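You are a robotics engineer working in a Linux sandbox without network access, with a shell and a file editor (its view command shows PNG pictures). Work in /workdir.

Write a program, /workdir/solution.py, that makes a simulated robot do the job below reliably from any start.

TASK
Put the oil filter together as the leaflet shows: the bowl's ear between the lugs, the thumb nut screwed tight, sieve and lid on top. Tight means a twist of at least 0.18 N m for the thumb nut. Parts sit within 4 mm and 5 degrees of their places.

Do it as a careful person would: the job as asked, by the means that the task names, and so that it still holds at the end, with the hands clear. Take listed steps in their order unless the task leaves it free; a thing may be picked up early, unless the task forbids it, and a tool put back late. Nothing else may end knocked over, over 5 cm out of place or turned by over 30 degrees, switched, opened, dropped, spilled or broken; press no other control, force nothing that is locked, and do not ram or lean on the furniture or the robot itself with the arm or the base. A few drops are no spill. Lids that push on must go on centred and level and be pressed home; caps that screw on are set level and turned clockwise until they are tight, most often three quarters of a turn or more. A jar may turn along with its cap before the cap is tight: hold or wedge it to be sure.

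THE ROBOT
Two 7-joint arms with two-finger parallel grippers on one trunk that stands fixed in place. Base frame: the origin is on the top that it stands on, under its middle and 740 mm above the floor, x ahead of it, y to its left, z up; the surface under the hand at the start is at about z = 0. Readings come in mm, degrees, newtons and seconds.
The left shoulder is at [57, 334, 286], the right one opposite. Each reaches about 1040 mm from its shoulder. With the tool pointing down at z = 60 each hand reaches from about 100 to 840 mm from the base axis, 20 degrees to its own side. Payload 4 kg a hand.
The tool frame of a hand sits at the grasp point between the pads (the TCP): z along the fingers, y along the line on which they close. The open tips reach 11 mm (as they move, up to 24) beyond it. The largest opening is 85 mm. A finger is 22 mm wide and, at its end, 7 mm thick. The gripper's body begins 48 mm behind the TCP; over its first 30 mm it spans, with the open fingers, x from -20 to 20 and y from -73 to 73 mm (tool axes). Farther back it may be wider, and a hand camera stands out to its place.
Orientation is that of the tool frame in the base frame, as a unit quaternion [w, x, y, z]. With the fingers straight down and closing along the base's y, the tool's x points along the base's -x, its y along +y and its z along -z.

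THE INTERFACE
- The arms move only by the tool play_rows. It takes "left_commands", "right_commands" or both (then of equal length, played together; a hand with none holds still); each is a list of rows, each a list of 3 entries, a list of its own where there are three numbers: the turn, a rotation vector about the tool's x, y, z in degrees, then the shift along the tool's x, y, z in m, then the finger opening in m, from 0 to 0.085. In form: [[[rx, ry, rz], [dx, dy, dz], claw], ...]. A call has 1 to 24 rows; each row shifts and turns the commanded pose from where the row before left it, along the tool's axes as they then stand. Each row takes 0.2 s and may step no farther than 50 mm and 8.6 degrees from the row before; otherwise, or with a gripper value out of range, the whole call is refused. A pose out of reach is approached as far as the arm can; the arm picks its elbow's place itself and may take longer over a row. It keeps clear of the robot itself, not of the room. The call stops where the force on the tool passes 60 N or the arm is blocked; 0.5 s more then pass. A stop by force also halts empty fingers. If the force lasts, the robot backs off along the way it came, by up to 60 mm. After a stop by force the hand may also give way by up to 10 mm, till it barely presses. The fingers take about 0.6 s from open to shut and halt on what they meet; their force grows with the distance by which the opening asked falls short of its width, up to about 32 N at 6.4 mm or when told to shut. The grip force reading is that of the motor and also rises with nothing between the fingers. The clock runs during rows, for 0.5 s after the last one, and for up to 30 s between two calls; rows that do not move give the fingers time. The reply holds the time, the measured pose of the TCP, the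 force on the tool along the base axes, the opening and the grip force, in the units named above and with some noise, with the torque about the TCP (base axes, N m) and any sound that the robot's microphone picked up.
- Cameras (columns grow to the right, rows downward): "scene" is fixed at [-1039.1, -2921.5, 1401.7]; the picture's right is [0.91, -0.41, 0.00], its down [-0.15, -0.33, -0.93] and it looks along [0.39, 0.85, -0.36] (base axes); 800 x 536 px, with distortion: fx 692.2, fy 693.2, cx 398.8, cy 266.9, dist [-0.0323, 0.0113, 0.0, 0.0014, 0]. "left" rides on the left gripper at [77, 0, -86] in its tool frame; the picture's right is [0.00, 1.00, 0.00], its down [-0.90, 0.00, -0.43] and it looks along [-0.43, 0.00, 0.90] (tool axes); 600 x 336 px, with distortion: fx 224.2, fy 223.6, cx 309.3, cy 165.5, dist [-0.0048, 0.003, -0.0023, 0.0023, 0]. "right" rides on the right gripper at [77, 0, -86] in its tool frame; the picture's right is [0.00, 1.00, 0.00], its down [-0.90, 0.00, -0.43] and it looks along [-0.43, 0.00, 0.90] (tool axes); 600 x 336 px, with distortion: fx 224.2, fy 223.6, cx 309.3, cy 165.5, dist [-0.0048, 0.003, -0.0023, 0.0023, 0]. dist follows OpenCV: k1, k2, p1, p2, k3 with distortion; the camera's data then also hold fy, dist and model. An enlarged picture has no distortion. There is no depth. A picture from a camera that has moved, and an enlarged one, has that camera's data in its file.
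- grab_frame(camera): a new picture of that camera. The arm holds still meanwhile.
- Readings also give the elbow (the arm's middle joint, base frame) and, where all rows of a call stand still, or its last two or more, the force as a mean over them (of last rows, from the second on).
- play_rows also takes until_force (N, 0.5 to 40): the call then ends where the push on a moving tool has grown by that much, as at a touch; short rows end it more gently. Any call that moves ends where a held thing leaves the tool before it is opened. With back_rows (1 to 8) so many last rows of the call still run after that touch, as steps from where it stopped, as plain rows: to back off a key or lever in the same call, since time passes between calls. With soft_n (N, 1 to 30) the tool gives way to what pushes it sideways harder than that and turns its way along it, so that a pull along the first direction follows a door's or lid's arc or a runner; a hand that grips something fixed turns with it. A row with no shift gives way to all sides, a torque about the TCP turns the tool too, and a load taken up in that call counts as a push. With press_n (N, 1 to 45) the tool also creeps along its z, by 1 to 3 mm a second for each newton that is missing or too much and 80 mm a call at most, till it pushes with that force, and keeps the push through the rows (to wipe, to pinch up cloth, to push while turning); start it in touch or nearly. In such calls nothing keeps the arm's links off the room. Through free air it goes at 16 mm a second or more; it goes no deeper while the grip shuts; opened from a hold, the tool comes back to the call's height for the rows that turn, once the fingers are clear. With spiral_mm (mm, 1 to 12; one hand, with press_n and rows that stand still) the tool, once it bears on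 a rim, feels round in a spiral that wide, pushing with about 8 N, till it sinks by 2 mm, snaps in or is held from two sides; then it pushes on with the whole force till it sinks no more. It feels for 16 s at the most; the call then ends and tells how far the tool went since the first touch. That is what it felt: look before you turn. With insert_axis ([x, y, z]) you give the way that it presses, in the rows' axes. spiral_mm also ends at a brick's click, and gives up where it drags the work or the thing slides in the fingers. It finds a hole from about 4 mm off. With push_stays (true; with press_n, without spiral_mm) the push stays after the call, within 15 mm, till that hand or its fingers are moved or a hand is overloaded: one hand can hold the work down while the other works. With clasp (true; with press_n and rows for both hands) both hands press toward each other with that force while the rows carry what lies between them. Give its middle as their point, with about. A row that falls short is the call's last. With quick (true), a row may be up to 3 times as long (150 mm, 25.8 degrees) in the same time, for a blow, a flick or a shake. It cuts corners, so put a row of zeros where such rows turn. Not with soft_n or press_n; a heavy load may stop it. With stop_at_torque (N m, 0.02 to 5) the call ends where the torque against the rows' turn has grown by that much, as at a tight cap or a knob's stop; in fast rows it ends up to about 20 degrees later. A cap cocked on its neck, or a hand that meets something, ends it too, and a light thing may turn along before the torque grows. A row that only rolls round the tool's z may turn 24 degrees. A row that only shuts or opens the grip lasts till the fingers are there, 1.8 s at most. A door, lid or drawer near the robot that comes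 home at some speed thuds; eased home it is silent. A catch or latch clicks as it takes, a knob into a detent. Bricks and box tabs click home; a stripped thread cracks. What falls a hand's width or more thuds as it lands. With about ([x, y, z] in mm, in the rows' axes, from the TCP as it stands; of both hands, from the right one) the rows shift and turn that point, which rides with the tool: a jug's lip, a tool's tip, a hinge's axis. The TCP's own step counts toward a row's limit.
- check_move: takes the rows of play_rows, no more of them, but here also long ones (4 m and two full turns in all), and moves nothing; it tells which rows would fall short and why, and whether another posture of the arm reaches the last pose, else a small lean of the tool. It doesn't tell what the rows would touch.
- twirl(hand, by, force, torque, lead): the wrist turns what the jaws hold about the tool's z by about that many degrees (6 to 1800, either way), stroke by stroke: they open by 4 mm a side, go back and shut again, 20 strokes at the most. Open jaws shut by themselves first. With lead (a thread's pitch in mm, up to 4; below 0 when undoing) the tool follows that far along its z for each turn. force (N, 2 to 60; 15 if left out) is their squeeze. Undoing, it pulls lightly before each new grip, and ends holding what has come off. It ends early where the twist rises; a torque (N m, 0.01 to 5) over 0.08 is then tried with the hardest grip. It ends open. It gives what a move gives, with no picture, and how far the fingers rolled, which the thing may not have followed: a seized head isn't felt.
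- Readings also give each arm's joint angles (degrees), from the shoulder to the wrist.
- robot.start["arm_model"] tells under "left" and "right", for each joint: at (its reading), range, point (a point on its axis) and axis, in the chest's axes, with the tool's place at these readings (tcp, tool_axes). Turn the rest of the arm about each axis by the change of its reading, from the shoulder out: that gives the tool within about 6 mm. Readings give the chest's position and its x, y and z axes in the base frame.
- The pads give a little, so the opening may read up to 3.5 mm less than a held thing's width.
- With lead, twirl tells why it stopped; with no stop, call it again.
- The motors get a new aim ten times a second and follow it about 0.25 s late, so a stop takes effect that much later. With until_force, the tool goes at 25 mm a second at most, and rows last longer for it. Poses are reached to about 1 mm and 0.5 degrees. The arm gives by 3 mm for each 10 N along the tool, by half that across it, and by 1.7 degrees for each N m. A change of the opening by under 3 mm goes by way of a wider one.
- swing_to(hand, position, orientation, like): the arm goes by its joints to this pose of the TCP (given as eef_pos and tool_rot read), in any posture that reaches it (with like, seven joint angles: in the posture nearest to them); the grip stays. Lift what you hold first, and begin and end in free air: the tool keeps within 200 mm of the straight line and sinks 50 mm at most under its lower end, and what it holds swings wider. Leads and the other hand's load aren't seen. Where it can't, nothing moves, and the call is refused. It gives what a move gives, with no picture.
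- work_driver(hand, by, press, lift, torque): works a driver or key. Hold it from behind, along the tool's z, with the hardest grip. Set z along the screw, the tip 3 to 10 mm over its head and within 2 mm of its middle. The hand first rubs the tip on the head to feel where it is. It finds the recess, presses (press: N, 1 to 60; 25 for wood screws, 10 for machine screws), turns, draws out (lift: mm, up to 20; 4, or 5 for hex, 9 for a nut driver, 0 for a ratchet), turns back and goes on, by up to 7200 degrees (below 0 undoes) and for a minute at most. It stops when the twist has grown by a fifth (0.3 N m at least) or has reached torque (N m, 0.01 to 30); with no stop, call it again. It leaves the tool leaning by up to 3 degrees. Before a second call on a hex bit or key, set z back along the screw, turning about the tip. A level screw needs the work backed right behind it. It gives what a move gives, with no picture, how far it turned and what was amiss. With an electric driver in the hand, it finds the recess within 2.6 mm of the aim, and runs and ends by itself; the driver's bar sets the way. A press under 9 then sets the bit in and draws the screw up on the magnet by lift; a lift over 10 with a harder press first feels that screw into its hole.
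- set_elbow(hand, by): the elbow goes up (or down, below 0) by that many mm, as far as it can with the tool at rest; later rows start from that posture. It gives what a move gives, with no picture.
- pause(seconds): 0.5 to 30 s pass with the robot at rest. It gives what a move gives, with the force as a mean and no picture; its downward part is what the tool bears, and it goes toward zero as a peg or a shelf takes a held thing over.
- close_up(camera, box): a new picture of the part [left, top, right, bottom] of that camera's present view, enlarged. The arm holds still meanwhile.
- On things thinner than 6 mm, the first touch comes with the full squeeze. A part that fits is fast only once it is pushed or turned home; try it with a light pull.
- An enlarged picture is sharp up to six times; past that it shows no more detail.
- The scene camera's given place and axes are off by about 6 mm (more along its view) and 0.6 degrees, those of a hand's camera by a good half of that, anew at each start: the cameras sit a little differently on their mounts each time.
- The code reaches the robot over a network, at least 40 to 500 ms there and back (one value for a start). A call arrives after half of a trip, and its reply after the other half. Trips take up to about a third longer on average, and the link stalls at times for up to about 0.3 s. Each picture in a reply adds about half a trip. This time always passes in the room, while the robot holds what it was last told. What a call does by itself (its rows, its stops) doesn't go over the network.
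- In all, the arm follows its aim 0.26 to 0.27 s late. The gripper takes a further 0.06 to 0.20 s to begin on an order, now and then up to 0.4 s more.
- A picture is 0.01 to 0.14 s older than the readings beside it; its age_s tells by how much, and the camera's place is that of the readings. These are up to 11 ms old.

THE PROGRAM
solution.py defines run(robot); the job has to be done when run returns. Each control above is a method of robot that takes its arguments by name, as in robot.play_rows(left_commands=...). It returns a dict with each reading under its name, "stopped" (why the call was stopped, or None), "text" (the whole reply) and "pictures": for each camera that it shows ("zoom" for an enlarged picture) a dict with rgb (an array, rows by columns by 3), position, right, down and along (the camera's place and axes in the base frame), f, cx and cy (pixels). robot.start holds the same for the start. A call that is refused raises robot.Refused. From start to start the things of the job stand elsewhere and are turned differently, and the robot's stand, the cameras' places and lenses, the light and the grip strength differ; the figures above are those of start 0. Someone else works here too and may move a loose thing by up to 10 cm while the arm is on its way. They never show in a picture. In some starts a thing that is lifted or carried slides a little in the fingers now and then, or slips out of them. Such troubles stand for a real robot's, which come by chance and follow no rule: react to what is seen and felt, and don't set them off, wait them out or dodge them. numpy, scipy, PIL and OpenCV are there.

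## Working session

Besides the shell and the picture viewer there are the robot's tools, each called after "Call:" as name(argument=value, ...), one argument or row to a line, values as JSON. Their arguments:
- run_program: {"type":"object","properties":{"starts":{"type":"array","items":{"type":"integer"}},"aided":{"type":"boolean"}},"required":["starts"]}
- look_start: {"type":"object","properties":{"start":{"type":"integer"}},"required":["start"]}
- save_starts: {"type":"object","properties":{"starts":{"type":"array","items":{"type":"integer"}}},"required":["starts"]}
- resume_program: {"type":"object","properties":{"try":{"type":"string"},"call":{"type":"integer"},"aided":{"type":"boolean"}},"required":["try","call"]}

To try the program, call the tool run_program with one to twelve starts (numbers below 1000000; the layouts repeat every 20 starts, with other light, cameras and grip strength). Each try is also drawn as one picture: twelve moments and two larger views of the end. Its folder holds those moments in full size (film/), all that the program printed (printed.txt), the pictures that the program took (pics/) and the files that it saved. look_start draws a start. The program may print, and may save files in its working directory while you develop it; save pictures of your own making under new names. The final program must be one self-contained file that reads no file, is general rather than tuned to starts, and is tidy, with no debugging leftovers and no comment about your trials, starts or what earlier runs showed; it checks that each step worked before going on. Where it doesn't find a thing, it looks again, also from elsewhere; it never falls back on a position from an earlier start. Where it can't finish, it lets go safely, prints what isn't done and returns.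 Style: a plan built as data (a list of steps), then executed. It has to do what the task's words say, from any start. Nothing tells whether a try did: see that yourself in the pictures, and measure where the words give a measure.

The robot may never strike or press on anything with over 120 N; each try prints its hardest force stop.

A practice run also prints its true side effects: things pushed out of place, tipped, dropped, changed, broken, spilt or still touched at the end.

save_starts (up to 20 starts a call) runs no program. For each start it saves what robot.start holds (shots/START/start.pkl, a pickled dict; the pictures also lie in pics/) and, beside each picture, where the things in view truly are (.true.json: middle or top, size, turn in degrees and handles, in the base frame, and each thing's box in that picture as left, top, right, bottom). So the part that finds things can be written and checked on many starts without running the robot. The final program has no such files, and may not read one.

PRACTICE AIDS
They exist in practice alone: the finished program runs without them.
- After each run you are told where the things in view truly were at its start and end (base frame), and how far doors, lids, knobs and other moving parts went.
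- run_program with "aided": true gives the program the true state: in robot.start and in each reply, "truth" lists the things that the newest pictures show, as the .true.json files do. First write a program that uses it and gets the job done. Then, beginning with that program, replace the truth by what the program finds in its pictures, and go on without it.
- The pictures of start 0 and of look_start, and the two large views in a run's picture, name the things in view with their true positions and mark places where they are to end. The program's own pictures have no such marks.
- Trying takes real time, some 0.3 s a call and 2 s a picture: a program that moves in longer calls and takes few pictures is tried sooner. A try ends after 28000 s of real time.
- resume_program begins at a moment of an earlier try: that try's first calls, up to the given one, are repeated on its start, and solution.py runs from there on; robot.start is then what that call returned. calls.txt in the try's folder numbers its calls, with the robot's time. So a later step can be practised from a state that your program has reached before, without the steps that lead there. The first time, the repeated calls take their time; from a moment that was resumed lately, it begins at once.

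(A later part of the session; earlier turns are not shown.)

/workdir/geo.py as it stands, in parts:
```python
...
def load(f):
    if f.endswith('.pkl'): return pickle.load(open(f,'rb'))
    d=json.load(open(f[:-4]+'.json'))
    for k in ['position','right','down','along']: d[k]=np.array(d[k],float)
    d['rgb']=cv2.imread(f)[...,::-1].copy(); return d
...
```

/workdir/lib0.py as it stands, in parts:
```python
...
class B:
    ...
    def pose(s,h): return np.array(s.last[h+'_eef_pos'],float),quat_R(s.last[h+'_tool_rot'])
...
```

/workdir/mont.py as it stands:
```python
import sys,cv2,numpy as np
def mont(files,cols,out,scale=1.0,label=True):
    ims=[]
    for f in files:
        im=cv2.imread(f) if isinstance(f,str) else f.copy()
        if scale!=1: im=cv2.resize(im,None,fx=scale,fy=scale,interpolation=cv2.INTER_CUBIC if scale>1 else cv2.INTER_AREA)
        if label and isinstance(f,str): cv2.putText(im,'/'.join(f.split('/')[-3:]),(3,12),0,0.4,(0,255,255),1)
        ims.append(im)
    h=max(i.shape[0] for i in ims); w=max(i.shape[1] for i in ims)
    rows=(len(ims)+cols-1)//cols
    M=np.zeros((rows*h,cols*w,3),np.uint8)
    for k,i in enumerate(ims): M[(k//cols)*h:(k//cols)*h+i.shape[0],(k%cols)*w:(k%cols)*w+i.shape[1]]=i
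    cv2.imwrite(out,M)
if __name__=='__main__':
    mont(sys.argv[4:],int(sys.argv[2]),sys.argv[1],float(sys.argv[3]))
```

```bash
cd /workdir; cut -c1-150 runs/004_start0/printed.txt | grep -v STOP
```

```text
go right [ 350. -230.  100.] err [0.4 0.5 1. ] [ 0.11 -0.11  0.  ] t 2.3 F [-0.3, 0.1, -0.1] J [20.1, 20.3, 1.7, 129.0, -1.4, 30.7, 162.8]
go right [ 350. -230.  100.] err [ 0.2 -0.3 -0.3] [ 0.11 -0.11  0.  ] t 3.4 F [0.0, -0.8, -0.1] J [20.1, 20.4, 1.8, 129.1, -1.3, 30.4, 162.8]
go right [ 350. -230.  100.] err [-0.7  0.1 -0.5] [ 0.   -0.11  0.11] t 4.3 F [-0.5, -0.3, -0.4] J [20.3, 20.3, 1.8, 129.3, -1.3, 30.3, 162.6]
go right [ 350. -230.  100.] err [ 0.1 -0.3 -0.4] [-0.46  0.11  0.11] t 5.3 F [1.0, 0.0, 0.6] J [20.8, 20.6, 2.1, 128.8, -0.8, 30.9, 162.0]
go right [ 450. -100.  150.] err [1.3 0.5 0.7] [ 0.11  0.46 -0.23] t 6.9 F [0.3, 0.2, -0.6] J [29.9, 29.4, -0.3, 98.2, -0.2, 52.6, 149.8]
go right [ 450. -100.  150.] err [-0.2 -0.3 -0.2] [ 0.11 -0.23 -0.23] t 7.9 F [-0.7, 0.2, -0.2] J [30.3, 29.0, -0.1, 99.2, 0.1, 51.5, 149.4]
go right [ 450. -100.  150.] err [-0.1 -0.5 -0.2] [ 0.11 -0.23  0.46] t 8.9 F [1.0, 0.7, 0.5] J [30.1, 29.0, -0.3, 99.2, 0.2, 51.6, 149.8]
go right [ 450. -100.  150.] err [-1.2  0.   0.1] [-0.11  0.46 -0.23] t 9.9 F [-0.3, 0.7, 0.2] J [30.1, 29.3, -0.3, 98.6, 0.0, 52.5, 149.4]
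go right [ 300. -220.   60.] err [ 1.2 -0.9  0. ] [ 0.11 -0.23 -0.11] t 11.7 F [0.8, 0.2, 0.7] J [22.4, 24.1, -2.2, 138.8, 3.0, 16.8, 152.6]
go right [ 300. -220.   60.] err [ 0.7 -0.3 -0.2] [-0.11 -0.11 -0.11] t 12.7 F [0.2, -0.1, 0.3] J [22.8, 24.2, -2.0, 138.8, 3.1, 17.0, 152.4]
go right [ 300. -220.   60.] err [-0.4  0.3 -0.1] [ 0.   -0.11  0.34] t 13.6 F [0.0, -0.3, -0.5] J [22.9, 24.1, -2.1, 138.9, 3.3, 16.9, 152.5]
go right [ 300. -220.   60.] err [-0.2  0.5  0. ] [ 0.23  0.23 -0.11] t 14.6 F [0.0, -0.6, 0.4] J [22.0, 24.2, -2.7, 138.6, 2.8, 17.4, 152.8]
0.3 [299.8, -219.7, 59.9] [-0.002, 0.001, 1.0, 0.002]
0.3 [298.8, -219.2, 59.9] [-0.002, 0.001, 1.0, 0.002]
0.3 [298.8, -219.2, 59.9] [-0.002, 0.001, 1.0, 0.002]
0.3 [298.8, -219.2, 59.9] [-0.002, 0.001, 1.0, 0.002]
0.3 [298.8, -219.2, 59.9] [-0.002, 0.001, 1.0, 0.002]
-0.3 [298.8, -219.2, 59.9] [-0.002, 0.001, 1.0, 0.002]
-0.3 [298.8, -219.2, 59.9] [-0.002, 0.001, 1.0, 0.002]
-0.3 [298.8, -219.2, 59.9] [-0.002, 0.001, 1.0, 0.002]
-0.3 [298.8, -219.2, 59.9] [-0.002, 0.001, 1.0, 0.002]
-0.3 [299.8, -219.6, 59.8] [-0.002, 0.001, 1.0, 0.002]
-0.3 [299.7, -219.6, 59.8] [-0.002, 0.001, 1.0, 0.002]
-0.3 [300.2, -218.7, 60.1] [-0.002, 0.001, 1.0, 0.002]
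-0.3 [300.1, -218.8, 60.1] [-0.002, 0.001, 1.0, 0.002]
0.3 [300.2, -218.7, 60.1] [-0.002, 0.001, 1.0, 0.002]
0.3 [300.2, -218.7, 60.1] [-0.002, 0.001, 1.0, 0.002]
0.3 [300.2, -218.7, 60.1] [-0.002, 0.001, 1.0, 0.002]
0.3 [300.7, -217.8, 60.0] [-0.002, 0.001, 1.0, 0.002]
-0.3 [300.7, -217.8, 59.9] [-0.002, 0.001, 1.0, 0.002]
-0.3 [300.1, -218.8, 59.7] [-0.002, 0.001, 1.0, 0.002]
-0.3 [300.1, -218.8, 59.8] [-0.002, 0.001, 1.0, 0.002]
-0.3 [299.6, -219.8, 59.8] [-0.002, 0.001, 1.0, 0.002]
-0.3 [300.7, -220.0, 59.9] [-0.002, 0.001, 1.0, 0.002]
-0.3 [300.6, -219.9, 59.8] [-0.002, 0.001, 1.0, 0.002]
go right [ 400. -260.   40.] err [ 0.1 -0.6 -0.7] [ 0.11  0.   -0.11] t 38.9 F [1.1, -0.1, 0.0] J [4.8, 33.3, -8.7, 124.7, 12.3, 22.8, 156.5]
grip 85.1 0.0 39.9 [399.6, -260.4, 39.5]
go right [ 400. -260.   30.] err [ 0.1 -0.4 -0.1] [ 0.    0.   -0.11] t 40.9 F [-0.3, 0.0, -0.5] J [5.4, 34.7, -8.0, 125.0, 12.8, 21.1, 155.9]
go right [ 400. -260.    5.] err [0.  0.1 5.9] [-0.11  0.    0.11] t 44.2 F [-0.4, -0.5, 0.6] J [6.5, 37.6, -6.8, 125.4, 14.0, 17.8, 154.8]
85 [400.1, -259.9, 10.9] [-0.06, 0.0, 0.47]
go right [ 400. -260.   35.] err [-0.1  0.1  0.6] [-0.23  0.    0.23] t 46.5 F [-0.1, 0.2, -0.3] J [5.1, 33.9, -8.8, 124.8, 13.6, 22.2, 155.2]
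grip 70.4 0.0 47.6 [399.9, -259.9, 35.2]
go right [ 400. -260.   30.] err [ 0.2 -0.6 -0.4] [ 0.23  0.23 -0.11] t 48.8 F [0.1, -0.6, -0.2] J [4.6, 34.9, -8.9, 124.8, 13.6, 21.3, 155.3]
go right [ 400. -260.    5.] err [-0.2 -0.7 11.2] [ 0.11  0.23 -0.11] t 51.4 F [0.0, 0.2, -0.1] J [5.4, 36.9, -7.9, 125.2, 14.4, 18.9, 154.5]
70 [400.0, -260.7, 16.2] [-0.34, -0.28, 0.49]
go right [ 400. -260.   35.] err [ 0.9  0.4 -0.3] [-0.11 -0.34 -0.11] t 53.6 F [0.0, 0.2, 1.3] J [5.0, 33.9, -9.0, 125.0, 14.1, 21.7, 154.3]
grip 54.9 0.0 54.8 [400.7, -259.7, 34.7]
go right [ 400. -260.   30.] err [-0.5  0.1  0.2] [ 0.11  0.11 -0.11] t 55.8 F [0.0, -0.7, -1.0] J [4.5, 34.8, -9.3, 124.9, 14.1, 21.4, 154.5]
go right [ 400. -260.    5.] err [-0.8  0.5 15. ] [ 0.11  0.23 -0.11] t 58.1 F [0.5, 0.4, 0.9] J [5.1, 36.3, -8.5, 125.2, 14.8, 19.6, 153.8]
55 [399.3, -259.6, 20.0] [-0.11, 0.35, 0.37]
go right [ 400. -260.   35.] err [-0.7  0.   0.2] [-0.11 -0.34  0.34] t 60.4 F [0.2, 0.5, 0.1] J [4.6, 33.9, -9.4, 125.2, 14.9, 21.7, 154.1]
grip 30.4 0.1 61.5 [399.5, -259.8, 35.3]
go right [ 400. -260.   30.] err [-0.3 -0.5 -0.6] [ 0.11  0.11 -0.11] t 62.5 F [0.7, -1.0, 0.2] J [4.2, 35.0, -9.5, 124.8, 14.8, 21.3, 154.0]
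go right [ 400. -260.    5.] err [ 0.  -0.2 18.6] [ 0.11  0.11 -0.11] t 64.4 F [0.2, -1.2, 0.7] J [4.6, 35.9, -9.1, 124.9, 15.2, 20.3, 153.6]
30 [400.0, -260.2, 23.6] [-0.28, -0.05, 0.08]
go right [ 400. -260.   35.] err [ 0.8  0.2 -0.2] [ 0.11  0.11 -0.11] t 66.6 F [0.1, -0.2, 0.5] J [3.8, 34.2, -10.2, 124.5, 14.8, 22.4, 153.9]
grip 20.5 0.2 67.8 [400.4, -260.5, 34.8]
go right [ 400. -260.   30.] err [0.3 0.9 0.5] [0.11 0.11 0.34] t 68.8 F [-0.2, -0.4, -0.3] J [4.0, 34.8, -10.0, 124.7, 15.3, 21.6, 153.8]
go right [ 400. -260.    5.] err [-0.6 -0.3 19.3] [0.11 0.11 0.34] t 70.6 F [0.8, 0.4, 0.8] J [4.3, 35.8, -9.5, 125.1, 15.8, 20.4, 153.5]
20 [400.2, -259.1, 24.2] [-0.03, -0.05, 0.18]
go right [ 400. -260.   35.] err [-0.1 -1.2 -0.6] [ 0.11  0.11 -0.11] t 72.8 F [0.2, 0.1, 0.0] J [3.4, 34.2, -10.5, 124.8, 15.3, 22.2, 153.6]
grip 2.6 0.0 74.0 [400.1, -260.7, 34.3]
go right [ 400. -260.   30.] err [-0.3 -0.2  0.1] [-0.11  0.23 -0.23] t 75.0 F [-0.6, -0.2, 0.3] J [4.1, 34.9, -9.9, 124.7, 15.7, 21.7, 152.9]
go right [ 400. -260.    5.] err [-0.5 -0.4 19.2] [-0.11  0.23 -0.23] t 76.8 F [0.8, 0.1, 0.0] J [4.4, 35.8, -9.5, 124.9, 16.1, 20.6, 152.5]
3 [399.7, -260.4, 24.2] [0.04, 0.01, -0.1]
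go right [ 400. -260.   35.] err [-0.5  0.2 -0.3] [ 0.11 -0.46 -0.11] t 79.0 F [-0.9, 0.6, 0.2] J [3.8, 33.9, -10.4, 125.4, 15.9, 21.4, 152.7]
go right [ 400. -100.  200.] err [-0.2  1.1 -1.3] [ 0.   -0.11  0.11] t 81.0 F [-0.8, 0.3, -0.4] J [21.0, 21.7, -17.6, 102.1, 7.7, 57.2, 138.5]
go right [375.6  24.   89.3] err [-0.6 -0.1  1.2] [-0.31  0.15  0.19] t 82.6 F [-0.4, 0.3, -0.2] J [27.0, 52.1, -21.7, 76.4, -0.1, 73.1, 136.5]
[("right joints allow a turn about the tool's z of", [360.0, -80.0])]
go right [344.5  28.2  87.5] err [ 0.5 -0.4  0.1] [0.18 0.05 0.05] t 86.2 F [0.4, 0.0, -0.4] J [24.1, 44.3, -43.7, 100.3, 37.8, 51.7, 165.6]
[("right joints allow a turn about the tool's z of", [360.0, -30.0])]
go right [375.1  -3.  187.2] err [-13.7  13.6 -44. ] [  0.23   0.11 -31.29] t 89.6 F [-0.4, 0.2, 0.2] J [14.1, 88.3, -117.6, 97.5, 84.3, 117.4, 175.3]
[("right joints allow a turn about the tool's z of", [360.0, 0.0])]
go right [344.5  19.8  87.5] err [-0.1 -0.4  0.6] [-0.34  0.02 -0.05] t 95.9 F [-0.7, -0.7, -0.4] J [9.7, 67.8, -82.9, 101.6, 69.2, 78.9, 1.9]
[("right joints allow a turn about the tool's z of", [290.0, -180.0])]
go right [339.6  21.1  87.5] err [ 0.5 -0.6 -0.5] [ 0.45 -0.07  0.13] t 99.3 F [0.5, 0.1, -0.5] J [11.5, 59.6, -73.0, 102.9, 62.7, 68.5, -64.6]
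[("right joints allow a turn about the tool's z of", [220.0, -250.0])]
go right [261.7  24.  226.2] err [-0.4  1.2 -0.7] [-0.01 -0.09  0.23] t 104.5 F [-0.6, 0.1, -0.7] J [17.6, 61.3, -103.6, 100.9, 62.9, 99.0, 57.0]
[("right joints allow a turn about the tool's z of", [280.0, -120.0])]
go right [ 400. -200.  300.] err [-2.  -1.8  0.6] [ 0.    0.11 -0.46] t 107.5 F [0.2, -0.3, -0.5] J [-29.8, 51.8, -108.8, 97.1, 49.0, 100.0, 101.9]
go left [420.6 264.  179.3] err [ 0.3  0.2 -0.2] [0.16 0.15 0.2 ] t 109.1 F [0.6, -0.5, 0.6] J [-26.1, 51.5, -64.3, 87.8, 30.0, 90.3, 137.2]
[("left joints allow a turn about the tool's z of", [60.0, -360.0])]
go left [386.6 260.3 185.6] err [-0.5  0.3  0.3] [-0.17 -0.06 -0.2 ] t 112.8 F [-0.3, 0.3, -0.1] J [-30.3, 20.5, -53.0, 115.9, 19.6, 53.0, 77.3]
[("left joints allow a turn about the tool's z of", [160.0, -280.0])]
go left [420.1 237.  267.2] err [-0.2 -0.1 -0. ] [-0.09 -0.08  0.12] t 116.2 F [-0.7, 0.6, 0.2] J [-16.0, 14.2, -37.4, 101.1, 9.1, 67.2, 15.9]
[("left joints allow a turn about the tool's z of", [220.0, -200.0])]
go left [386.6 267.7 185.6] err [-0.2  0.6 -0.3] [0.11 0.26 0.2 ] t 121.6 F [0.0, 0.1, 0.2] J [2.7, 13.3, -10.0, 116.7, 3.6, 50.8, -124.8]
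[("left joints allow a turn about the tool's z of", [360.0, -60.0])]
go left [391.  266.5 185.6] err [-0.  -0.2 -0.7] [ 0.13 -0.18 -0.38] t 125.0 F [-0.5, -0.5, -0.3] J [-8.8, 14.6, -24.1, 116.3, 8.4, 50.2, -59.7]
[("left joints allow a turn about the tool's z of", [310.0, -130.0])]
go left [306.7 264.  306.2] err [0.5 0.1 0.5] [-0.36 -0.2   0.33] t 130.5 F [0.6, 0.2, -0.5] J [-49.6, -15.9, -48.2, 114.4, -12.8, 72.0, -174.8]
[("left joints allow a turn about the tool's z of", [360.0, -70.0])]
go left [400. 300. 300.] err [-0.7 -0.7 -0.6] [ 0.11  0.34 -0.11] t 133.3 F [-0.5, 0.4, 0.2] J [-116.5, -19.3, -99.5, 100.4, -19.3, 77.3, -158.9]
```

```bash
cd /workdir/runs/004_start0; python3 ../../mont.py ../../v/a.png 3 1 cal{0,1,2,3,4,5,6,7,8,9,10,11}_z.png
```

```text
(no output)
```

View /workdir/v/a.png

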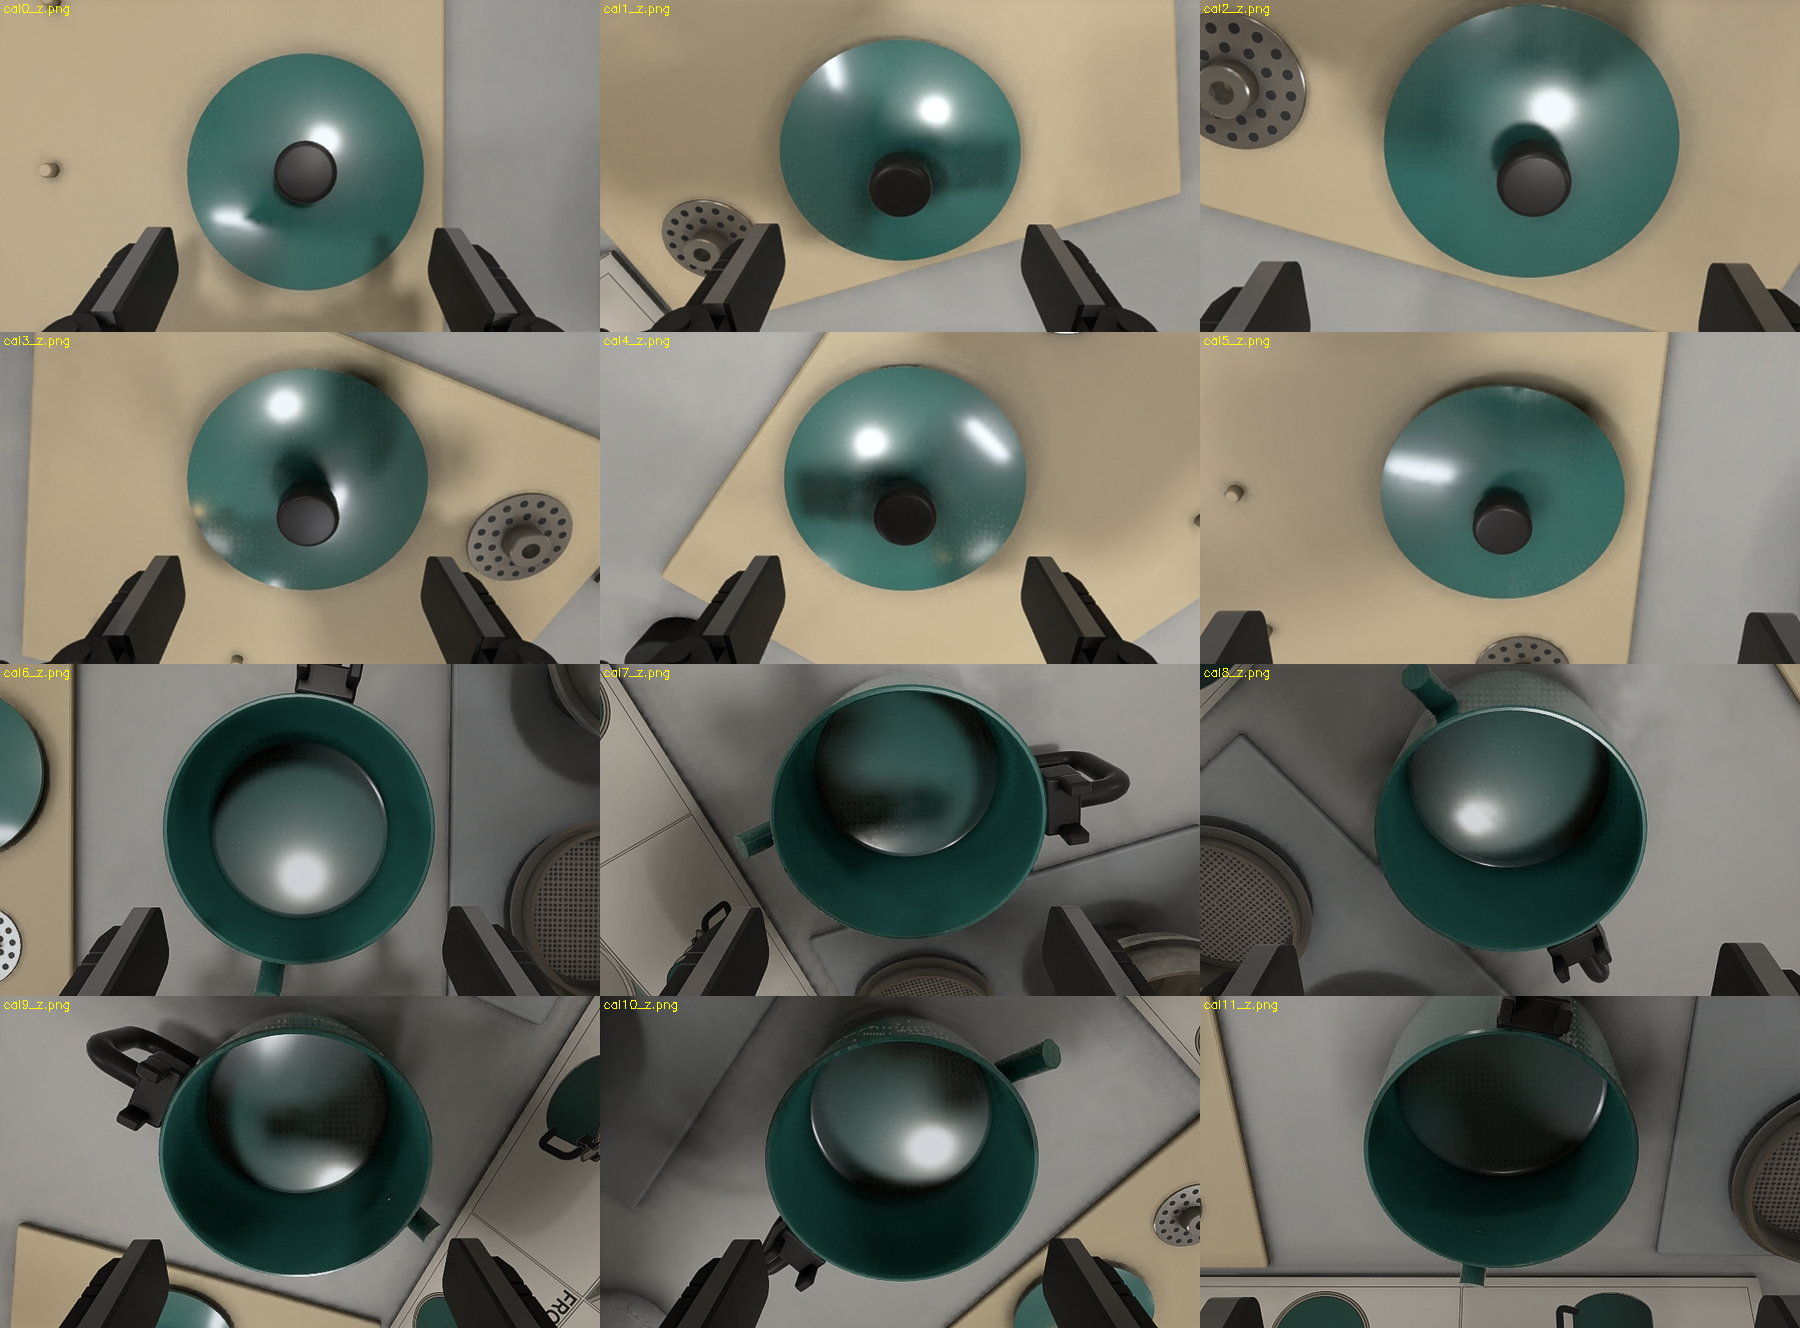

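```bash
mkdir -p /workdir/src; cd /workdir; cat > src/a_base.py <<'E'
import cv2
import numpy as np
from scipy.optimize import least_squares
from scipy.spatial.transform import Rotation

UP = np.array([0.0, 0.0, 1.0])
DOWN = np.diag([-1.0, 1.0, -1.0])


def turn(vector):
    """Rotation matrix of a rotation vector given in degrees."""
    return cv2.Rodrigues(np.radians(np.asarray(vector, float)))[0]


def turn_vector(matrix):
    return Rotation.from_matrix(matrix).as_rotvec(degrees=True)


def unit(vector):
    return np.asarray(vector, float) / np.linalg.norm(vector)


def angle_between(a, b):
    return np.degrees(np.arctan2(np.linalg.norm(np.cross(a, b)), np.dot(a, b)))


def align(a, b):
    """The shortest rotation that takes direction a to direction b."""
    axis = np.cross(a, b)
    return turn(axis / max(np.linalg.norm(axis), 1e-12) * angle_between(a, b))


def heading(degrees):
    return np.array([np.cos(np.radians(degrees)), np.sin(np.radians(degrees)), 0.0])


def bearing(vector):
    return np.degrees(np.arctan2(vector[1], vector[0]))


def wrap(degrees):
    return (degrees + 180.0) % 360.0 - 180.0


def tip_reach(opening):
    """How far the fingertips stand beyond the TCP at this opening."""
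    return float(np.interp(opening, [0, 20, 30, 42, 55, 70, 85], [24.2, 24.2, 23.6, 22.3, 20.0, 16.2, 10.9]))


E
cat > src/b_view.py <<'E'
class View:
    """One picture with its camera; `mount` corrects the camera's given pose."""

    def __init__(self, picture, mount=None):
        self.rgb = np.ascontiguousarray(picture["rgb"], np.uint8)
        self.lab = cv2.cvtColor(self.rgb.astype(np.float32) / 255, cv2.COLOR_RGB2Lab)
        self.focal = np.array([picture["f"], picture.get("fy", picture["f"])], float)
        self.centre = np.array([picture["cx"], picture["cy"]], float)
        self.dist = np.array(picture.get("dist", np.zeros(5)), float)
        self.given = (np.array(picture["position"], float),
                      np.array([picture[k] for k in ("right", "down", "along")], float).T)
        self.free = np.ones(self.rgb.shape[:2], np.uint8)
        self.remount(np.zeros(6) if mount is None else mount)

    def remount(self, mount):
        position, axes = self.given
        self.position = position + axes @ mount[:3]
        self.axes = axes @ turn(mount[3:])

    def project(self, points):
        local = (np.asarray(points, float) - self.position) @ self.axes
        depth = np.maximum(local[..., 2], 1.0)
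        x, y = np.clip(local[..., 0] / depth, -4, 4), np.clip(local[..., 1] / depth, -4, 4)
        k1, k2, p1, p2, k3 = self.dist
        r2 = np.minimum(x * x + y * y, 4.0)
        gain = 1 + r2 * (k1 + r2 * (k2 + r2 * k3))
        bent = np.stack([x * gain + 2 * p1 * x * y + p2 * (r2 + 2 * x * x),
                         y * gain + 2 * p2 * x * y + p1 * (r2 + 2 * y * y)], -1)
        return bent * self.focal + self.centre

    def scale(self, point):
        """Pixels for each mm at this point."""
        return self.focal[0] / max((point - self.position) @ self.axes[:, 2], 1.0)

    def read(self, image, pixels):
        pixels = np.asarray(pixels, np.float32)
        flat = pixels if pixels.ndim == 3 else pixels.reshape(1, -1, 2)
        values = cv2.remap(image, flat, None, cv2.INTER_LINEAR, borderMode=cv2.BORDER_CONSTANT)
        return values.reshape(pixels.shape[:-1] + image.shape[2:])

    def sees(self, pixels):
        return self.read(self.free, pixels) > 0

    def hide(self, points):
        """Mask what lies behind the convex body with these corners."""
        hull = cv2.convexHull(np.round(self.project(points)).astype(np.int32))
        cv2.fillConvexPoly(self.free, hull, 0)
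E
cat > t_cal.py <<'E'
exec(open('src/a_base.py').read()); exec(open('src/b_view.py').read())
import pickle,time
def ringpts(c,ax,r,z,n=120):
    a=np.linspace(0,2*np.pi,n,endpoint=False); F=align(UP,ax)
    rad=np.stack([np.cos(a),np.sin(a),0*a],1)@F.T
    return c+ax*z+r*rad,rad
def edges(v,c,ax,r,z,reach):
    P,rad=ringpts(c,ax,r,z); uv=v.project(P); t=np.roll(uv,-1,0)-np.roll(uv,1,0); t/=np.linalg.norm(t,axis=1)[:,None]
    nrm=np.stack([-t[:,1],t[:,0]],1); nrm*=np.sign(np.sum(nrm*(v.project(P+rad)-uv),1))[:,None]
    s=np.arange(-reach-1,reach+1.01,0.25)
    im=cv2.GaussianBlur(v.lab,(0,0),0.7)
    prof=sum(v.read(im,uv[:,None]+s[None,:,None]*nrm[:,None]+k*t[:,None]) for k in (-1,0,1))/3
    g=(prof[:,4:]-prof[:,:-4])
    g=np.maximum(g[...,1]*2+np.maximum(g[...,0],0),0); s=s[2:-2]
    i=g[:,1:-1].argmax(1)+1; k=np.arange(len(i))
    a,b,cc=g[k,i-1],g[k,i],g[k,i+1]
    off=s[i]+0.25*np.clip(0.5*(a-cc)/np.minimum(a-2*b+cc,-1e-6),-1,1)
    return uv+off[:,None]*nrm,nrm,b>3
for ks,c0,r0 in ((range(6),[345,24,18.],60),(range(6,12),[388,264,100.],66)):
    V=[View(pickle.load(open(f'runs/004_start0/cal{k}_z.pkl','rb'))) for k in ks]
    x=np.r_[c0,r0,np.zeros(6)]
    for reach in (14,8,4,2,2):
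        for v in V: v.remount(x[4:])
        E=[edges(v,x[:3],UP,x[3],0,reach) for v in V]
        def res(x,sep=False):
            o=[]
            for v,(q,n,ok) in zip(V,E):
                v.remount(x[4:]); o.append(np.sum((v.project(ringpts(x[:3],UP,x[3],0)[0])-q)*n,1)[ok])
            return o if sep else np.concatenate(o)
        s=least_squares(res,x,loss='cauchy',f_scale=0.3 if reach<5 else 1.5); x=s.x
    print(x.round(2),[ (round(float(np.median(np.abs(r))),2),len(r)) for r in res(x,True)])
    print(np.sqrt(np.diag(np.linalg.inv(s.jac.T@s.jac))).round(3)*0.3)
E
python3 t_cal.py; python3 -c "
import pickle,numpy as np
from scipy.spatial.transform import Rotation as R
for s in range(0,20,3):
    d=pickle.load(open(f'shots/{s}/start.pkl','rb'))
    for h in ('left','right'):
        p=d['pictures'][h]; q=d[h+'_tool_rot']; M=R.from_quat(q[1:]+q[:1]).as_matrix()
        print(s,h,(M.T@(p['position']-d[h+'_eef_pos'])).round(1),(M.T@p['along']).round(3),p['f'],p['fy'],p['cx'],p['cy'],p['dist'],p['rgb'].shape)
"
```

```text
[ 3.4568e+02  2.3840e+01  1.7770e+01  6.0100e+01 -2.0000e-02  3.5000e-01
 -4.2200e+00  1.6000e-01 -1.9000e-01 -8.4000e-01] [(0.14, 120), (0.13, 116), (0.24, 119), (0.18, 118), (0.17, 120), (0.18, 117)]
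[0.015  0.0141 0.0768 0.051  0.0543 0.051  0.174  0.0138 0.0138 0.0837]
[ 3.8505e+02  2.6233e+02  9.9260e+01  6.5830e+01 -1.2000e+00 -2.1300e+00
  7.6000e-01  2.1000e-01  4.0000e-02  1.7000e-01] [(0.11, 118), (0.18, 120), (0.39, 117), (0.26, 120), (0.22, 117), (0.15, 120)]
[0.0189 0.0129 0.0828 0.0447 0.0555 0.0597 0.1686 0.0162 0.0129 0.0999]
0 left [ 76.    0.1 -85.8] [-0.43   0.001  0.903] 224.2 223.6 309.3 165.5 [-0.0048  0.003  -0.0023  0.0023  0.    ] (336, 600, 3)
0 right [ 76.1  -0.5 -86.2] [-0.429  0.001  0.903] 224.2 223.6 309.3 165.5 [-0.0048  0.003  -0.0023  0.0023  0.    ] (336, 600, 3)
3 left [ 77.1  -0.5 -85.7] [-0.43   0.     0.903] 224.2 223.6 309.3 165.5 [-0.0048  0.003  -0.0023  0.0023  0.    ] (336, 600, 3)
3 right [ 77.3  -0.3 -86. ] [-0.43   0.001  0.903] 224.2 223.6 309.3 165.5 [-0.0048  0.003  -0.0023  0.0023  0.    ] (336, 600, 3)
6 left [ 76.3   0.9 -85.9] [-0.431 -0.001  0.902] 224.2 223.6 309.3 165.5 [-0.0048  0.003  -0.0023  0.0023  0.    ] (336, 600, 3)
6 right [ 76.2   0.6 -86.3] [-0.43  -0.002  0.903] 224.2 223.6 309.3 165.5 [-0.0048  0.003  -0.0023  0.0023  0.    ] (336, 600, 3)
9 left [ 76.3   0.4 -85.7] [-0.431 -0.     0.903] 224.2 223.6 309.3 165.5 [-0.0048  0.003  -0.0023  0.0023  0.    ] (336, 600, 3)
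9 right [ 76.2  -0.2 -86.4] [-0.431 -0.     0.902] 224.2 223.6 309.3 165.5 [-0.0048  0.003  -0.0023  0.0023  0.    ] (336, 600, 3)
12 left [ 76.8   0.5 -85.7] [-0.43  -0.     0.903] 224.2 223.6 309.3 165.5 [-0.0048  0.003  -0.0023  0.0023  0.    ] (336, 600, 3)
12 right [ 77.2   0.7 -86.3] [-0.431  0.     0.902] 224.2 223.6 309.3 165.5 [-0.0048  0.003  -0.0023  0.0023  0.    ] (336, 600, 3)
15 left [ 77.4   0.3 -85.7] [-0.432 -0.     0.902] 224.2 223.6 309.3 165.5 [-0.0048  0.003  -0.0023  0.0023  0.    ] (336, 600, 3)
15 right [ 77.    0.5 -86.2] [-0.433 -0.     0.902] 224.2 223.6 309.3 165.5 [-0.0048  0.003  -0.0023  0.0023  0.    ] (336, 600, 3)
18 left [ 77.3  -0.8 -86. ] [-0.432  0.     0.902] 224.2 223.6 309.3 165.5 [-0.0048  0.003  -0.0023  0.0023  0.    ] (336, 600, 3)
18 right [ 77.2  -0.1 -86. ] [-0.432  0.002  0.902] 224.2 223.6 309.3 165.5 [-0.0048  0.003  -0.0023  0.0023  0.    ] (336, 600, 3)
```

```bash
cd /workdir; cat > lib1.py <<'E'
import pickle
def quat_R(q): return Rotation.from_quat([q[1],q[2],q[3],q[0]]).as_matrix()
def tool(head,lean=0): return turn([0,0,head-180])@turn([0,lean,0])@DOWN
CAM=np.array([77,0,-86.]); ALONG=np.array([-0.43,0,0.903])
class Arm:
    def __init__(s,robot,h,state):
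        s.r=robot; s.h=h; s.st=state; s.g=85; s.base=np.array([60,330 if h=='left' else -330,0.]); s.sync()
    def get(s,k): return s.st[s.h+'_'+k]
    def pose(s): return np.array(s.get('eef_pos'),float),quat_R(s.get('tool_rot'))
    def sync(s): s.p,s.R=s.pose()
    def call(s,name,**k):
        o=getattr(s.r,name)(**k); s.st.update(o); return o
    def play(s,poses,**k):
        for i in range(0,len(poses),24):
            rows=[]
            for p,R in poses[i:i+24]:
                rows.append([turn_vector(s.R.T@R).tolist(),(s.R.T@(p-s.p)/1000).tolist(),s.g/1000]); s.p,s.R=p,R
            o=s.call('play_rows',**{s.h+'_commands':rows},**k)
            if o['stopped']: print('  STOP',o['stopped'][:90]); s.sync(); break
        return o
    def go(s,p,R=None,g=None,step=45,quiet=False,**k):
        p=np.array(p,float); R=s.R if R is None else R
        if g is not None: s.g=g
        def parts(p,R):
            T=align(-UP,R[:,2]); h=bearing((T.T@R)[:,0]); az=bearing(p-s.base)
            h=az+wrap(h-az); return h,turn_vector(tool(h).T@R)
        h0,t0=parts(s.p,s.R); h1,t1=parts(p,R)
        n=max(1,int(np.ceil(np.linalg.norm(p-s.p)/step)),int(np.ceil(np.hypot(h1-h0,np.linalg.norm(t1-t0))/8)))
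        o=s.play([(s.p+(p-s.p)*u,tool(h0+(h1-h0)*u)@turn(t0+(t1-t0)*u)) for u in np.arange(1,n+1)/n],**k)
        p1,R1=s.pose()
        if not quiet: print('go',s.h,p.round(1),'err',(p1-p).round(1),turn_vector(R1@R.T).round(1),'t',o['t'],'F',s.get('wrist_force'),'J',np.round(s.get('joint angles')).astype(int))
        return o
    def grip(s,g):
        s.g=g; o=s.play([(s.p,s.R)]); print('grip',g,s.get('width'),s.get('gripper_force'),s.get('wrist_force'))
    def look(s,target,dist,head,pitch=0):
        R=tool(head,25.5-pitch); return s.go(np.array(target,float)-R@(CAM+ALONG*dist),R)
    def shot(s,name,target=None,rad=None):
        box=None
        if target is not None:
            p,R=s.pose(); l=R.T@(np.array(target,float)-p)-CAM; z=l@ALONG
            u=309.3+224*l[1]/z; v=165.5+224*(l@[-0.903,0,-0.43])/z; w=max(224*rad/z,28)
            box=[int(max(0,u-w)),int(max(0,v-w)),int(min(600,u+w)),int(min(336,v+w))]
        o=s.call('grab_frame',camera=s.h) if box is None else s.call('close_up',camera=s.h,box=box)
        pic=dict(o['pictures']['zoom' if box else s.h]); pic['tcp'],pic['R']=s.pose(); pic['width']=s.get('width'); pic['hand']=s.h; pic['truth']=o.get('truth')
        pickle.dump(pic,open(name+'.pkl','wb'))
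        return pic
    def elbow(s):
        o=s.call('set_elbow',hand=s.h,by=300); print('elbow',o['t'],o['stopped'],s.get('joint angles'),s.get('elbow'),s.pose()[0]-s.p)
E
cat > e4.py <<'E'
def run(robot):
    st=dict(robot.start); L=Arm(robot,'left',st); R=Arm(robot,'right',st)
    L.elbow(); R.elbow()
    for a,name,t,rad,d,heads in ((R,'plate',[467,36,15],36,170,(180,90,-40)),(R,'nut',[508,-118,20],24,170,(180,90,-40)),(R,'felt',[244,-224,6],36,170,(-90,0,90)),(R,'cart',[154,59,15],38,170,(90,0,-45)),(R,'lid',[345,24,25],75,180,(-90,0,90)),
        (L,'sieve',[442,471,25],75,190,(150,90,-60)),(L,'bowl',[276,472,70],105,200,(-60,30,120)),(L,'pot',[385,262,100],105,200,(120,0,-120))):
        if name=='sieve': R.go([350,-250,300],tool(0))
        for k,h in enumerate(heads):
            a.look(t,d,h,(25,0,35)[k]); a.shot(f'{name}{k}',t,rad)
        a.go(a.p+[0,0,60])
E
cat src/a_base.py src/b_view.py lib1.py e4.py > solution.py
```

```text
(no output)
```

Call:
run_program(
  starts=[0],
  aided=true,
)

```text
start 0: the program crashed; ended at 48 s after 26 calls; force stops 0; side effects: none; picture: runs/005_start0/film.png
truly, at the start (base frame, mm): oil pot middle [373.0, 264.0, 56.0], turned 169.0 degrees; strainer bowl middle [288.0, 480.0, 49.0], turned 31.0 degrees; felt disc middle [244.0, -224.0, 4.0], turned -48.0 degrees; charcoal cartridge middle [154.0, 59.0, 11.0], turned -141.0 degrees; pressure plate middle [467.0, 36.0, 15.0], turned 74.0 degrees; crumb sieve middle [442.0, 470.0, 21.0], turned -91.0 degrees; oil pot lid middle [345.0, 24.0, 27.0], turned -90.0 degrees; thumb nut middle [508.0, -118.0, 17.0], turned -70.0 degrees; oil filter leaflet middle [630.0, 234.0, 133.0], turned -90.0 degrees; grey prep board middle [354.0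, 472.0, 4.0], turned -91.0 degrees; beige prep board middle [365.0, -31.0, 7.0], turned -90.0 degrees
truly, at the end (base frame, mm): oil pot middle [373.0, 264.0, 56.0], turned 169.0 degrees; strainer bowl middle [288.0, 480.0, 49.0], turned 31.0 degrees; felt disc middle [244.0, -224.0, 4.0], turned -48.0 degrees; charcoal cartridge middle [154.0, 59.0, 11.0], turned -141.0 degrees; pressure plate middle [485.0, -38.0, 15.0], turned 74.0 degrees; crumb sieve middle [442.0, 470.0, 21.0], turned -91.0 degrees; oil pot lid middle [345.0, 24.0, 27.0], turned -90.0 degrees; thumb nut middle [508.0, -118.0, 17.0], turned -70.0 degrees; oil filter leaflet middle [630.0, 234.0, 133.0], turned -90.0 degrees; grey prep board middle [354.0, 472.0, 4.0], turned -91.0 degrees; beige prep board middle [365.0, -31.0, 7.0], turned -90.0 degrees
0.1] t 9.3 F [-0.5, 0.5, -0.6] J [ 28  40   3 104 -48  34 104]
go right [472.6  31.3  82.2] err [-0.9 -0.8  0.6] [0.1 0.1 0.1] t 14.1 F [-0.2, -0.4, 0.3] J [ 63  56  54  81 -54  74 -40]
go right [472.6  31.3 142.2] err [-1.4  0.2 -0.2] [ 0.1  0.1 -0. ] t 15.7 F [0.0, 0.2, 0.3] J [ 64  52  57  78 -50  80 -44]
go right [ 512.5 -118.    87.5] err [-1.2 -0.5 -0.2] [ 0.3 -0.   0.2] t 22.9 F [-0.2, 0.3, 0.4] J [ 27  40   3  93  -3  48 158]
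go right [ 508.  -150.6   79.3] err [-0.5 -0.5 -0.3] [ 0.1  0.3 -0. ] t 26.4 F [-0.5, 1.1, -0.4] J [ 12  39   9 105 -47  45 122]
go right [ 513.6 -122.7   87.2] err [-1.1 -0.8 -0.4] [ 0.  -0.1 -0.2] t 31.0 F [0.1, 0.3, -0.4] J [ 50  52  55  90 -50  72 -21]
go right [ 513.6 -122.7  147.2] err [-1.3 -0.4  0.6] [ 0.1 -0.   0.1] t 32.6 F [0.2, -0.1, 0.0] J [ 51  48  58  86 -46  78 -25]
go right [ 244.  -219.5   73.5] err [ 0.5  0.1 -0.3] [-0.1 -0.1  0.2] t 39.7 F [0.6, -0.4, 0.3] J [   0   24  -39  145   44   22 -169]
go right [ 211.4 -224.    65.3] err [24.6  4.   6.1] [  9.3  16.2 -63.1] t 41.9 F [0.4, -0.4, -0.5] J [   0   33  -59  145   62   40 -175]
go right [ 244.  -216.7   73.2] err [-8.2 -3.3 -1.3] [   5.1  -22.6 -151.7] t 43.2 F [0.8, -0.6, -0.1] J [  -2   34  -61  145   63   41 -176]
go right [ 244.  -216.7  133.2] err [-16.3  13.4  -3.2] [   5.5  -22.7 -151.7] t 44.8 F [0.5, 0.6, 0.6] J [ -13   25  -76  139   42   48 -159]
go right [154.   54.5  82.5] err [ 279.4 -462.    77. ] [   4.9  -22.8 -151.4] t 47.2 F [-0.3, -0.6, -0.6] J [ -47   35  -70  120   60   62 -118]
Traceback (most recent call last):
  File "solution.py", line 152, in run
    a.look(t,d,h,(25,0,35)[k]); a.shot(f'{name}{k}',t,rad)
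                                ~~~~~~^^^^^^^^^^^^^^^^^^^^
  File "solution.py", line 139, in shot
    o=s.call('grab_frame',camera=s.h) if box is None else s.call('close_up',camera=s.h,box=box)
                                                          ~~~~~~^^^^^^^^^^^^^^^^^^^^^^^^^^^^^^^
  File "solution.py", line 108, in call
    o=getattr(s.r,name)(**k); s.st.update(o); return o
Refused: 512 is not a number from 0 to 336
```

```bash
cd /workdir; head -8 runs/005_start0/printed.txt; cat runs/005_start0/calls.txt | head -12; python3 - <<'E'
exec(open('src/a_base.py').read()); exec(open('src/b_view.py').read())
import pickle,glob
for f in sorted(glob.glob('runs/005_start0/*.pkl')):
    p=pickle.load(open(f,'rb')); R=p['R']
    print(f,(R.T@(p['position']-p['tcp'])).round(2),(R.T@p['along']).round(4),(R.T@p['right']).round(4),[t['centre'] for t in p['truth'] if t['name']=='pressure plate'])
E
```

```text
elbow 2.4 None [-18.1, 17.4, -33.3, 89.8, 9.7, 75.7, 163.5] [171.1, 372.4, 688.9] [ 0.  -0.1  0.1]
elbow 3.5 None [37.2, 23.7, 4.0, 66.1, -1.6, 90.2, 146.5] [198.2, -232.9, 673.3] [0. 0. 0.]
go right [471.5  36.   82.5] err [0.7 0.8 1.2] [-0.1 -0.   0. ] t 5.7 F [-0.2, 0.8, 0.6] J [ 43  46   3  81  -2  54 140]
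go right [467.    3.4  74.3] err [ 0.2 -0.1 -0.1] [-0.2  0.2 -0.1] t 9.3 F [-0.5, 0.5, -0.6] J [ 28  40   3 104 -48  34 104]
go right [472.6  31.3  82.2] err [-0.9 -0.8  0.6] [0.1 0.1 0.1] t 14.1 F [-0.2, -0.4, 0.3] J [ 63  56  54  81 -54  74 -40]
go right [472.6  31.3 142.2] err [-1.4  0.2 -0.2] [ 0.1  0.1 -0. ] t 15.7 F [0.0, 0.2, 0.3] J [ 64  52  57  78 -50  80 -44]
go right [ 512.5 -118.    87.5] err [-1.2 -0.5 -0.2] [ 0.3 -0.   0.2] t 22.9 F [-0.2, 0.3, 0.4] J [ 27  40   3  93  -3  48 158]
go right [ 508.  -150.6   79.3] err [-0.5 -0.5 -0.3] [ 0.1  0.3 -0. ] t 26.4 F [-0.5, 1.1, -0.4] J [ 12  39   9 105 -47  45 122]
1 2.4 s set_elbow
2 3.5 s set_elbow
3 5.7 s play_rows
4 5.9 s close_up
5 9.3 s play_rows
6 9.8 s close_up
7 14.1 s play_rows
8 14.4 s close_up
9 15.7 s play_rows
10 21.3 s play_rows
11 22.9 s play_rows
12 23.1 s close_up
runs/005_start0/felt0.pkl [ 77.16  -0.81 -86.34] [-4.302e-01  8.000e-04  9.027e-01] [-7.0e-04  1.0e+00 -1.3e-03] [[485.0, -38.0, 15.0]]
runs/005_start0/felt1.pkl [ 7.737e+01  2.000e-02 -8.592e+01] [-0.4302  0.      0.9027] [-1.1e-03  1.0e+00 -6.0e-04] [[485.0, -38.0, 15.0]]
runs/005_start0/felt2.pkl [ 77.3   -0.45 -86.39] [-4.293e-01  9.000e-04  9.031e-01] [ 1.0000e-03  1.0001e+00 -6.0000e-04] [[485.0, -38.0, 15.0]]
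runs/005_start0/nut0.pkl [ 75.49  -0.38 -86.  ] [-4.290e-01 -8.000e-04  9.033e-01] [3.e-04 1.e+00 1.e-03] [[485.0, -38.0, 15.0]]
runs/005_start0/nut1.pkl [ 76.34   0.69 -86.53] [-0.4295  0.      0.9031] [0.0029 1.     0.0014] [[485.0, -38.0, 15.0]]
runs/005_start0/nut2.pkl [ 77.61  -0.37 -86.3 ] [-0.4325  0.0015  0.9016] [3.7e-03 1.0e+00 2.0e-04] [[485.0, -38.0, 15.0]]
runs/005_start0/plate0.pkl [ 76.28  -1.37 -85.29] [-4.281e-01  8.000e-04  9.038e-01] [ 2.e-04  1.e+00 -9.e-04] [[473.0, 15.0, 15.0]]
runs/005_start0/plate1.pkl [ 76.9    0.26 -86.3 ] [-4.299e-01  8.000e-04  9.029e-01] [ 0.0017  1.     -0.    ] [[485.0, -38.0, 15.0]]
runs/005_start0/plate2.pkl [ 77.72  -0.28 -85.95] [-0.4311  0.0018  0.9023] [-0.0015  1.     -0.0027] [[485.0, -38.0, 15.0]]
```

```bash
cd /workdir; cat > e4.py <<'E'
def run(robot):
    st=dict(robot.start); L=Arm(robot,'left',st); R=Arm(robot,'right',st)
    L.elbow()
    R.look([345,24,25],170,90,25)
    for k in range(12):
        R.go(R.p+([0.3,0,0] if k<6 else [0,-0.7,0]),quiet=True); p=R.shot(f'step{k:02d}',[345,24,20],70)
        print(R.p.round(1),p['tcp'],(p['position']-R.R@CAM).round(1))
    for k in range(8):
        R.go(R.p+[(-1)**k*10,0,0],quiet=True); p=R.shot(f'step{k+12:02d}',[345,24,20],70)
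        print(R.p.round(1),p['tcp'],(p['position']-R.R@CAM).round(1))
    for a,name,t,rad,d,heads in ((R,'nut',[508,-118,20],24,170,(120,0,-40)),(R,'cart',[154,59,15],38,170,(90,0,-45)),(R,'lid',[345,24,25],75,180,(-90,0,90)),(L,'felt',[244,-224,6],36,170,(-90,0,-140)),
        (L,'sieve',[442,471,25],75,190,(150,90,-60)),(L,'bowl',[276,472,70],105,200,(-40,30,90)),(L,'pot',[385,262,100],105,200,(120,0,-120))):
        if name=='felt': R.go(R.p+[0,0,200]); R.go([450,-500,300],tool(0)); L.go([300,-200,300],tool(-90))
        if name=='sieve': L.go(L.p+[0,0,200]); L.go([442,471,250])
        if name=='pot': L.go(L.p+[0,0,60])
        for k,h in enumerate(heads):
            a.look(t,d,h,(25,0,35)[k]); a.shot(f'{name}{k}',t,rad)
        a.go(a.p+[0,0,60])
E
cat src/a_base.py src/b_view.py lib1.py e4.py > solution.py
```

```text
(no output)
```

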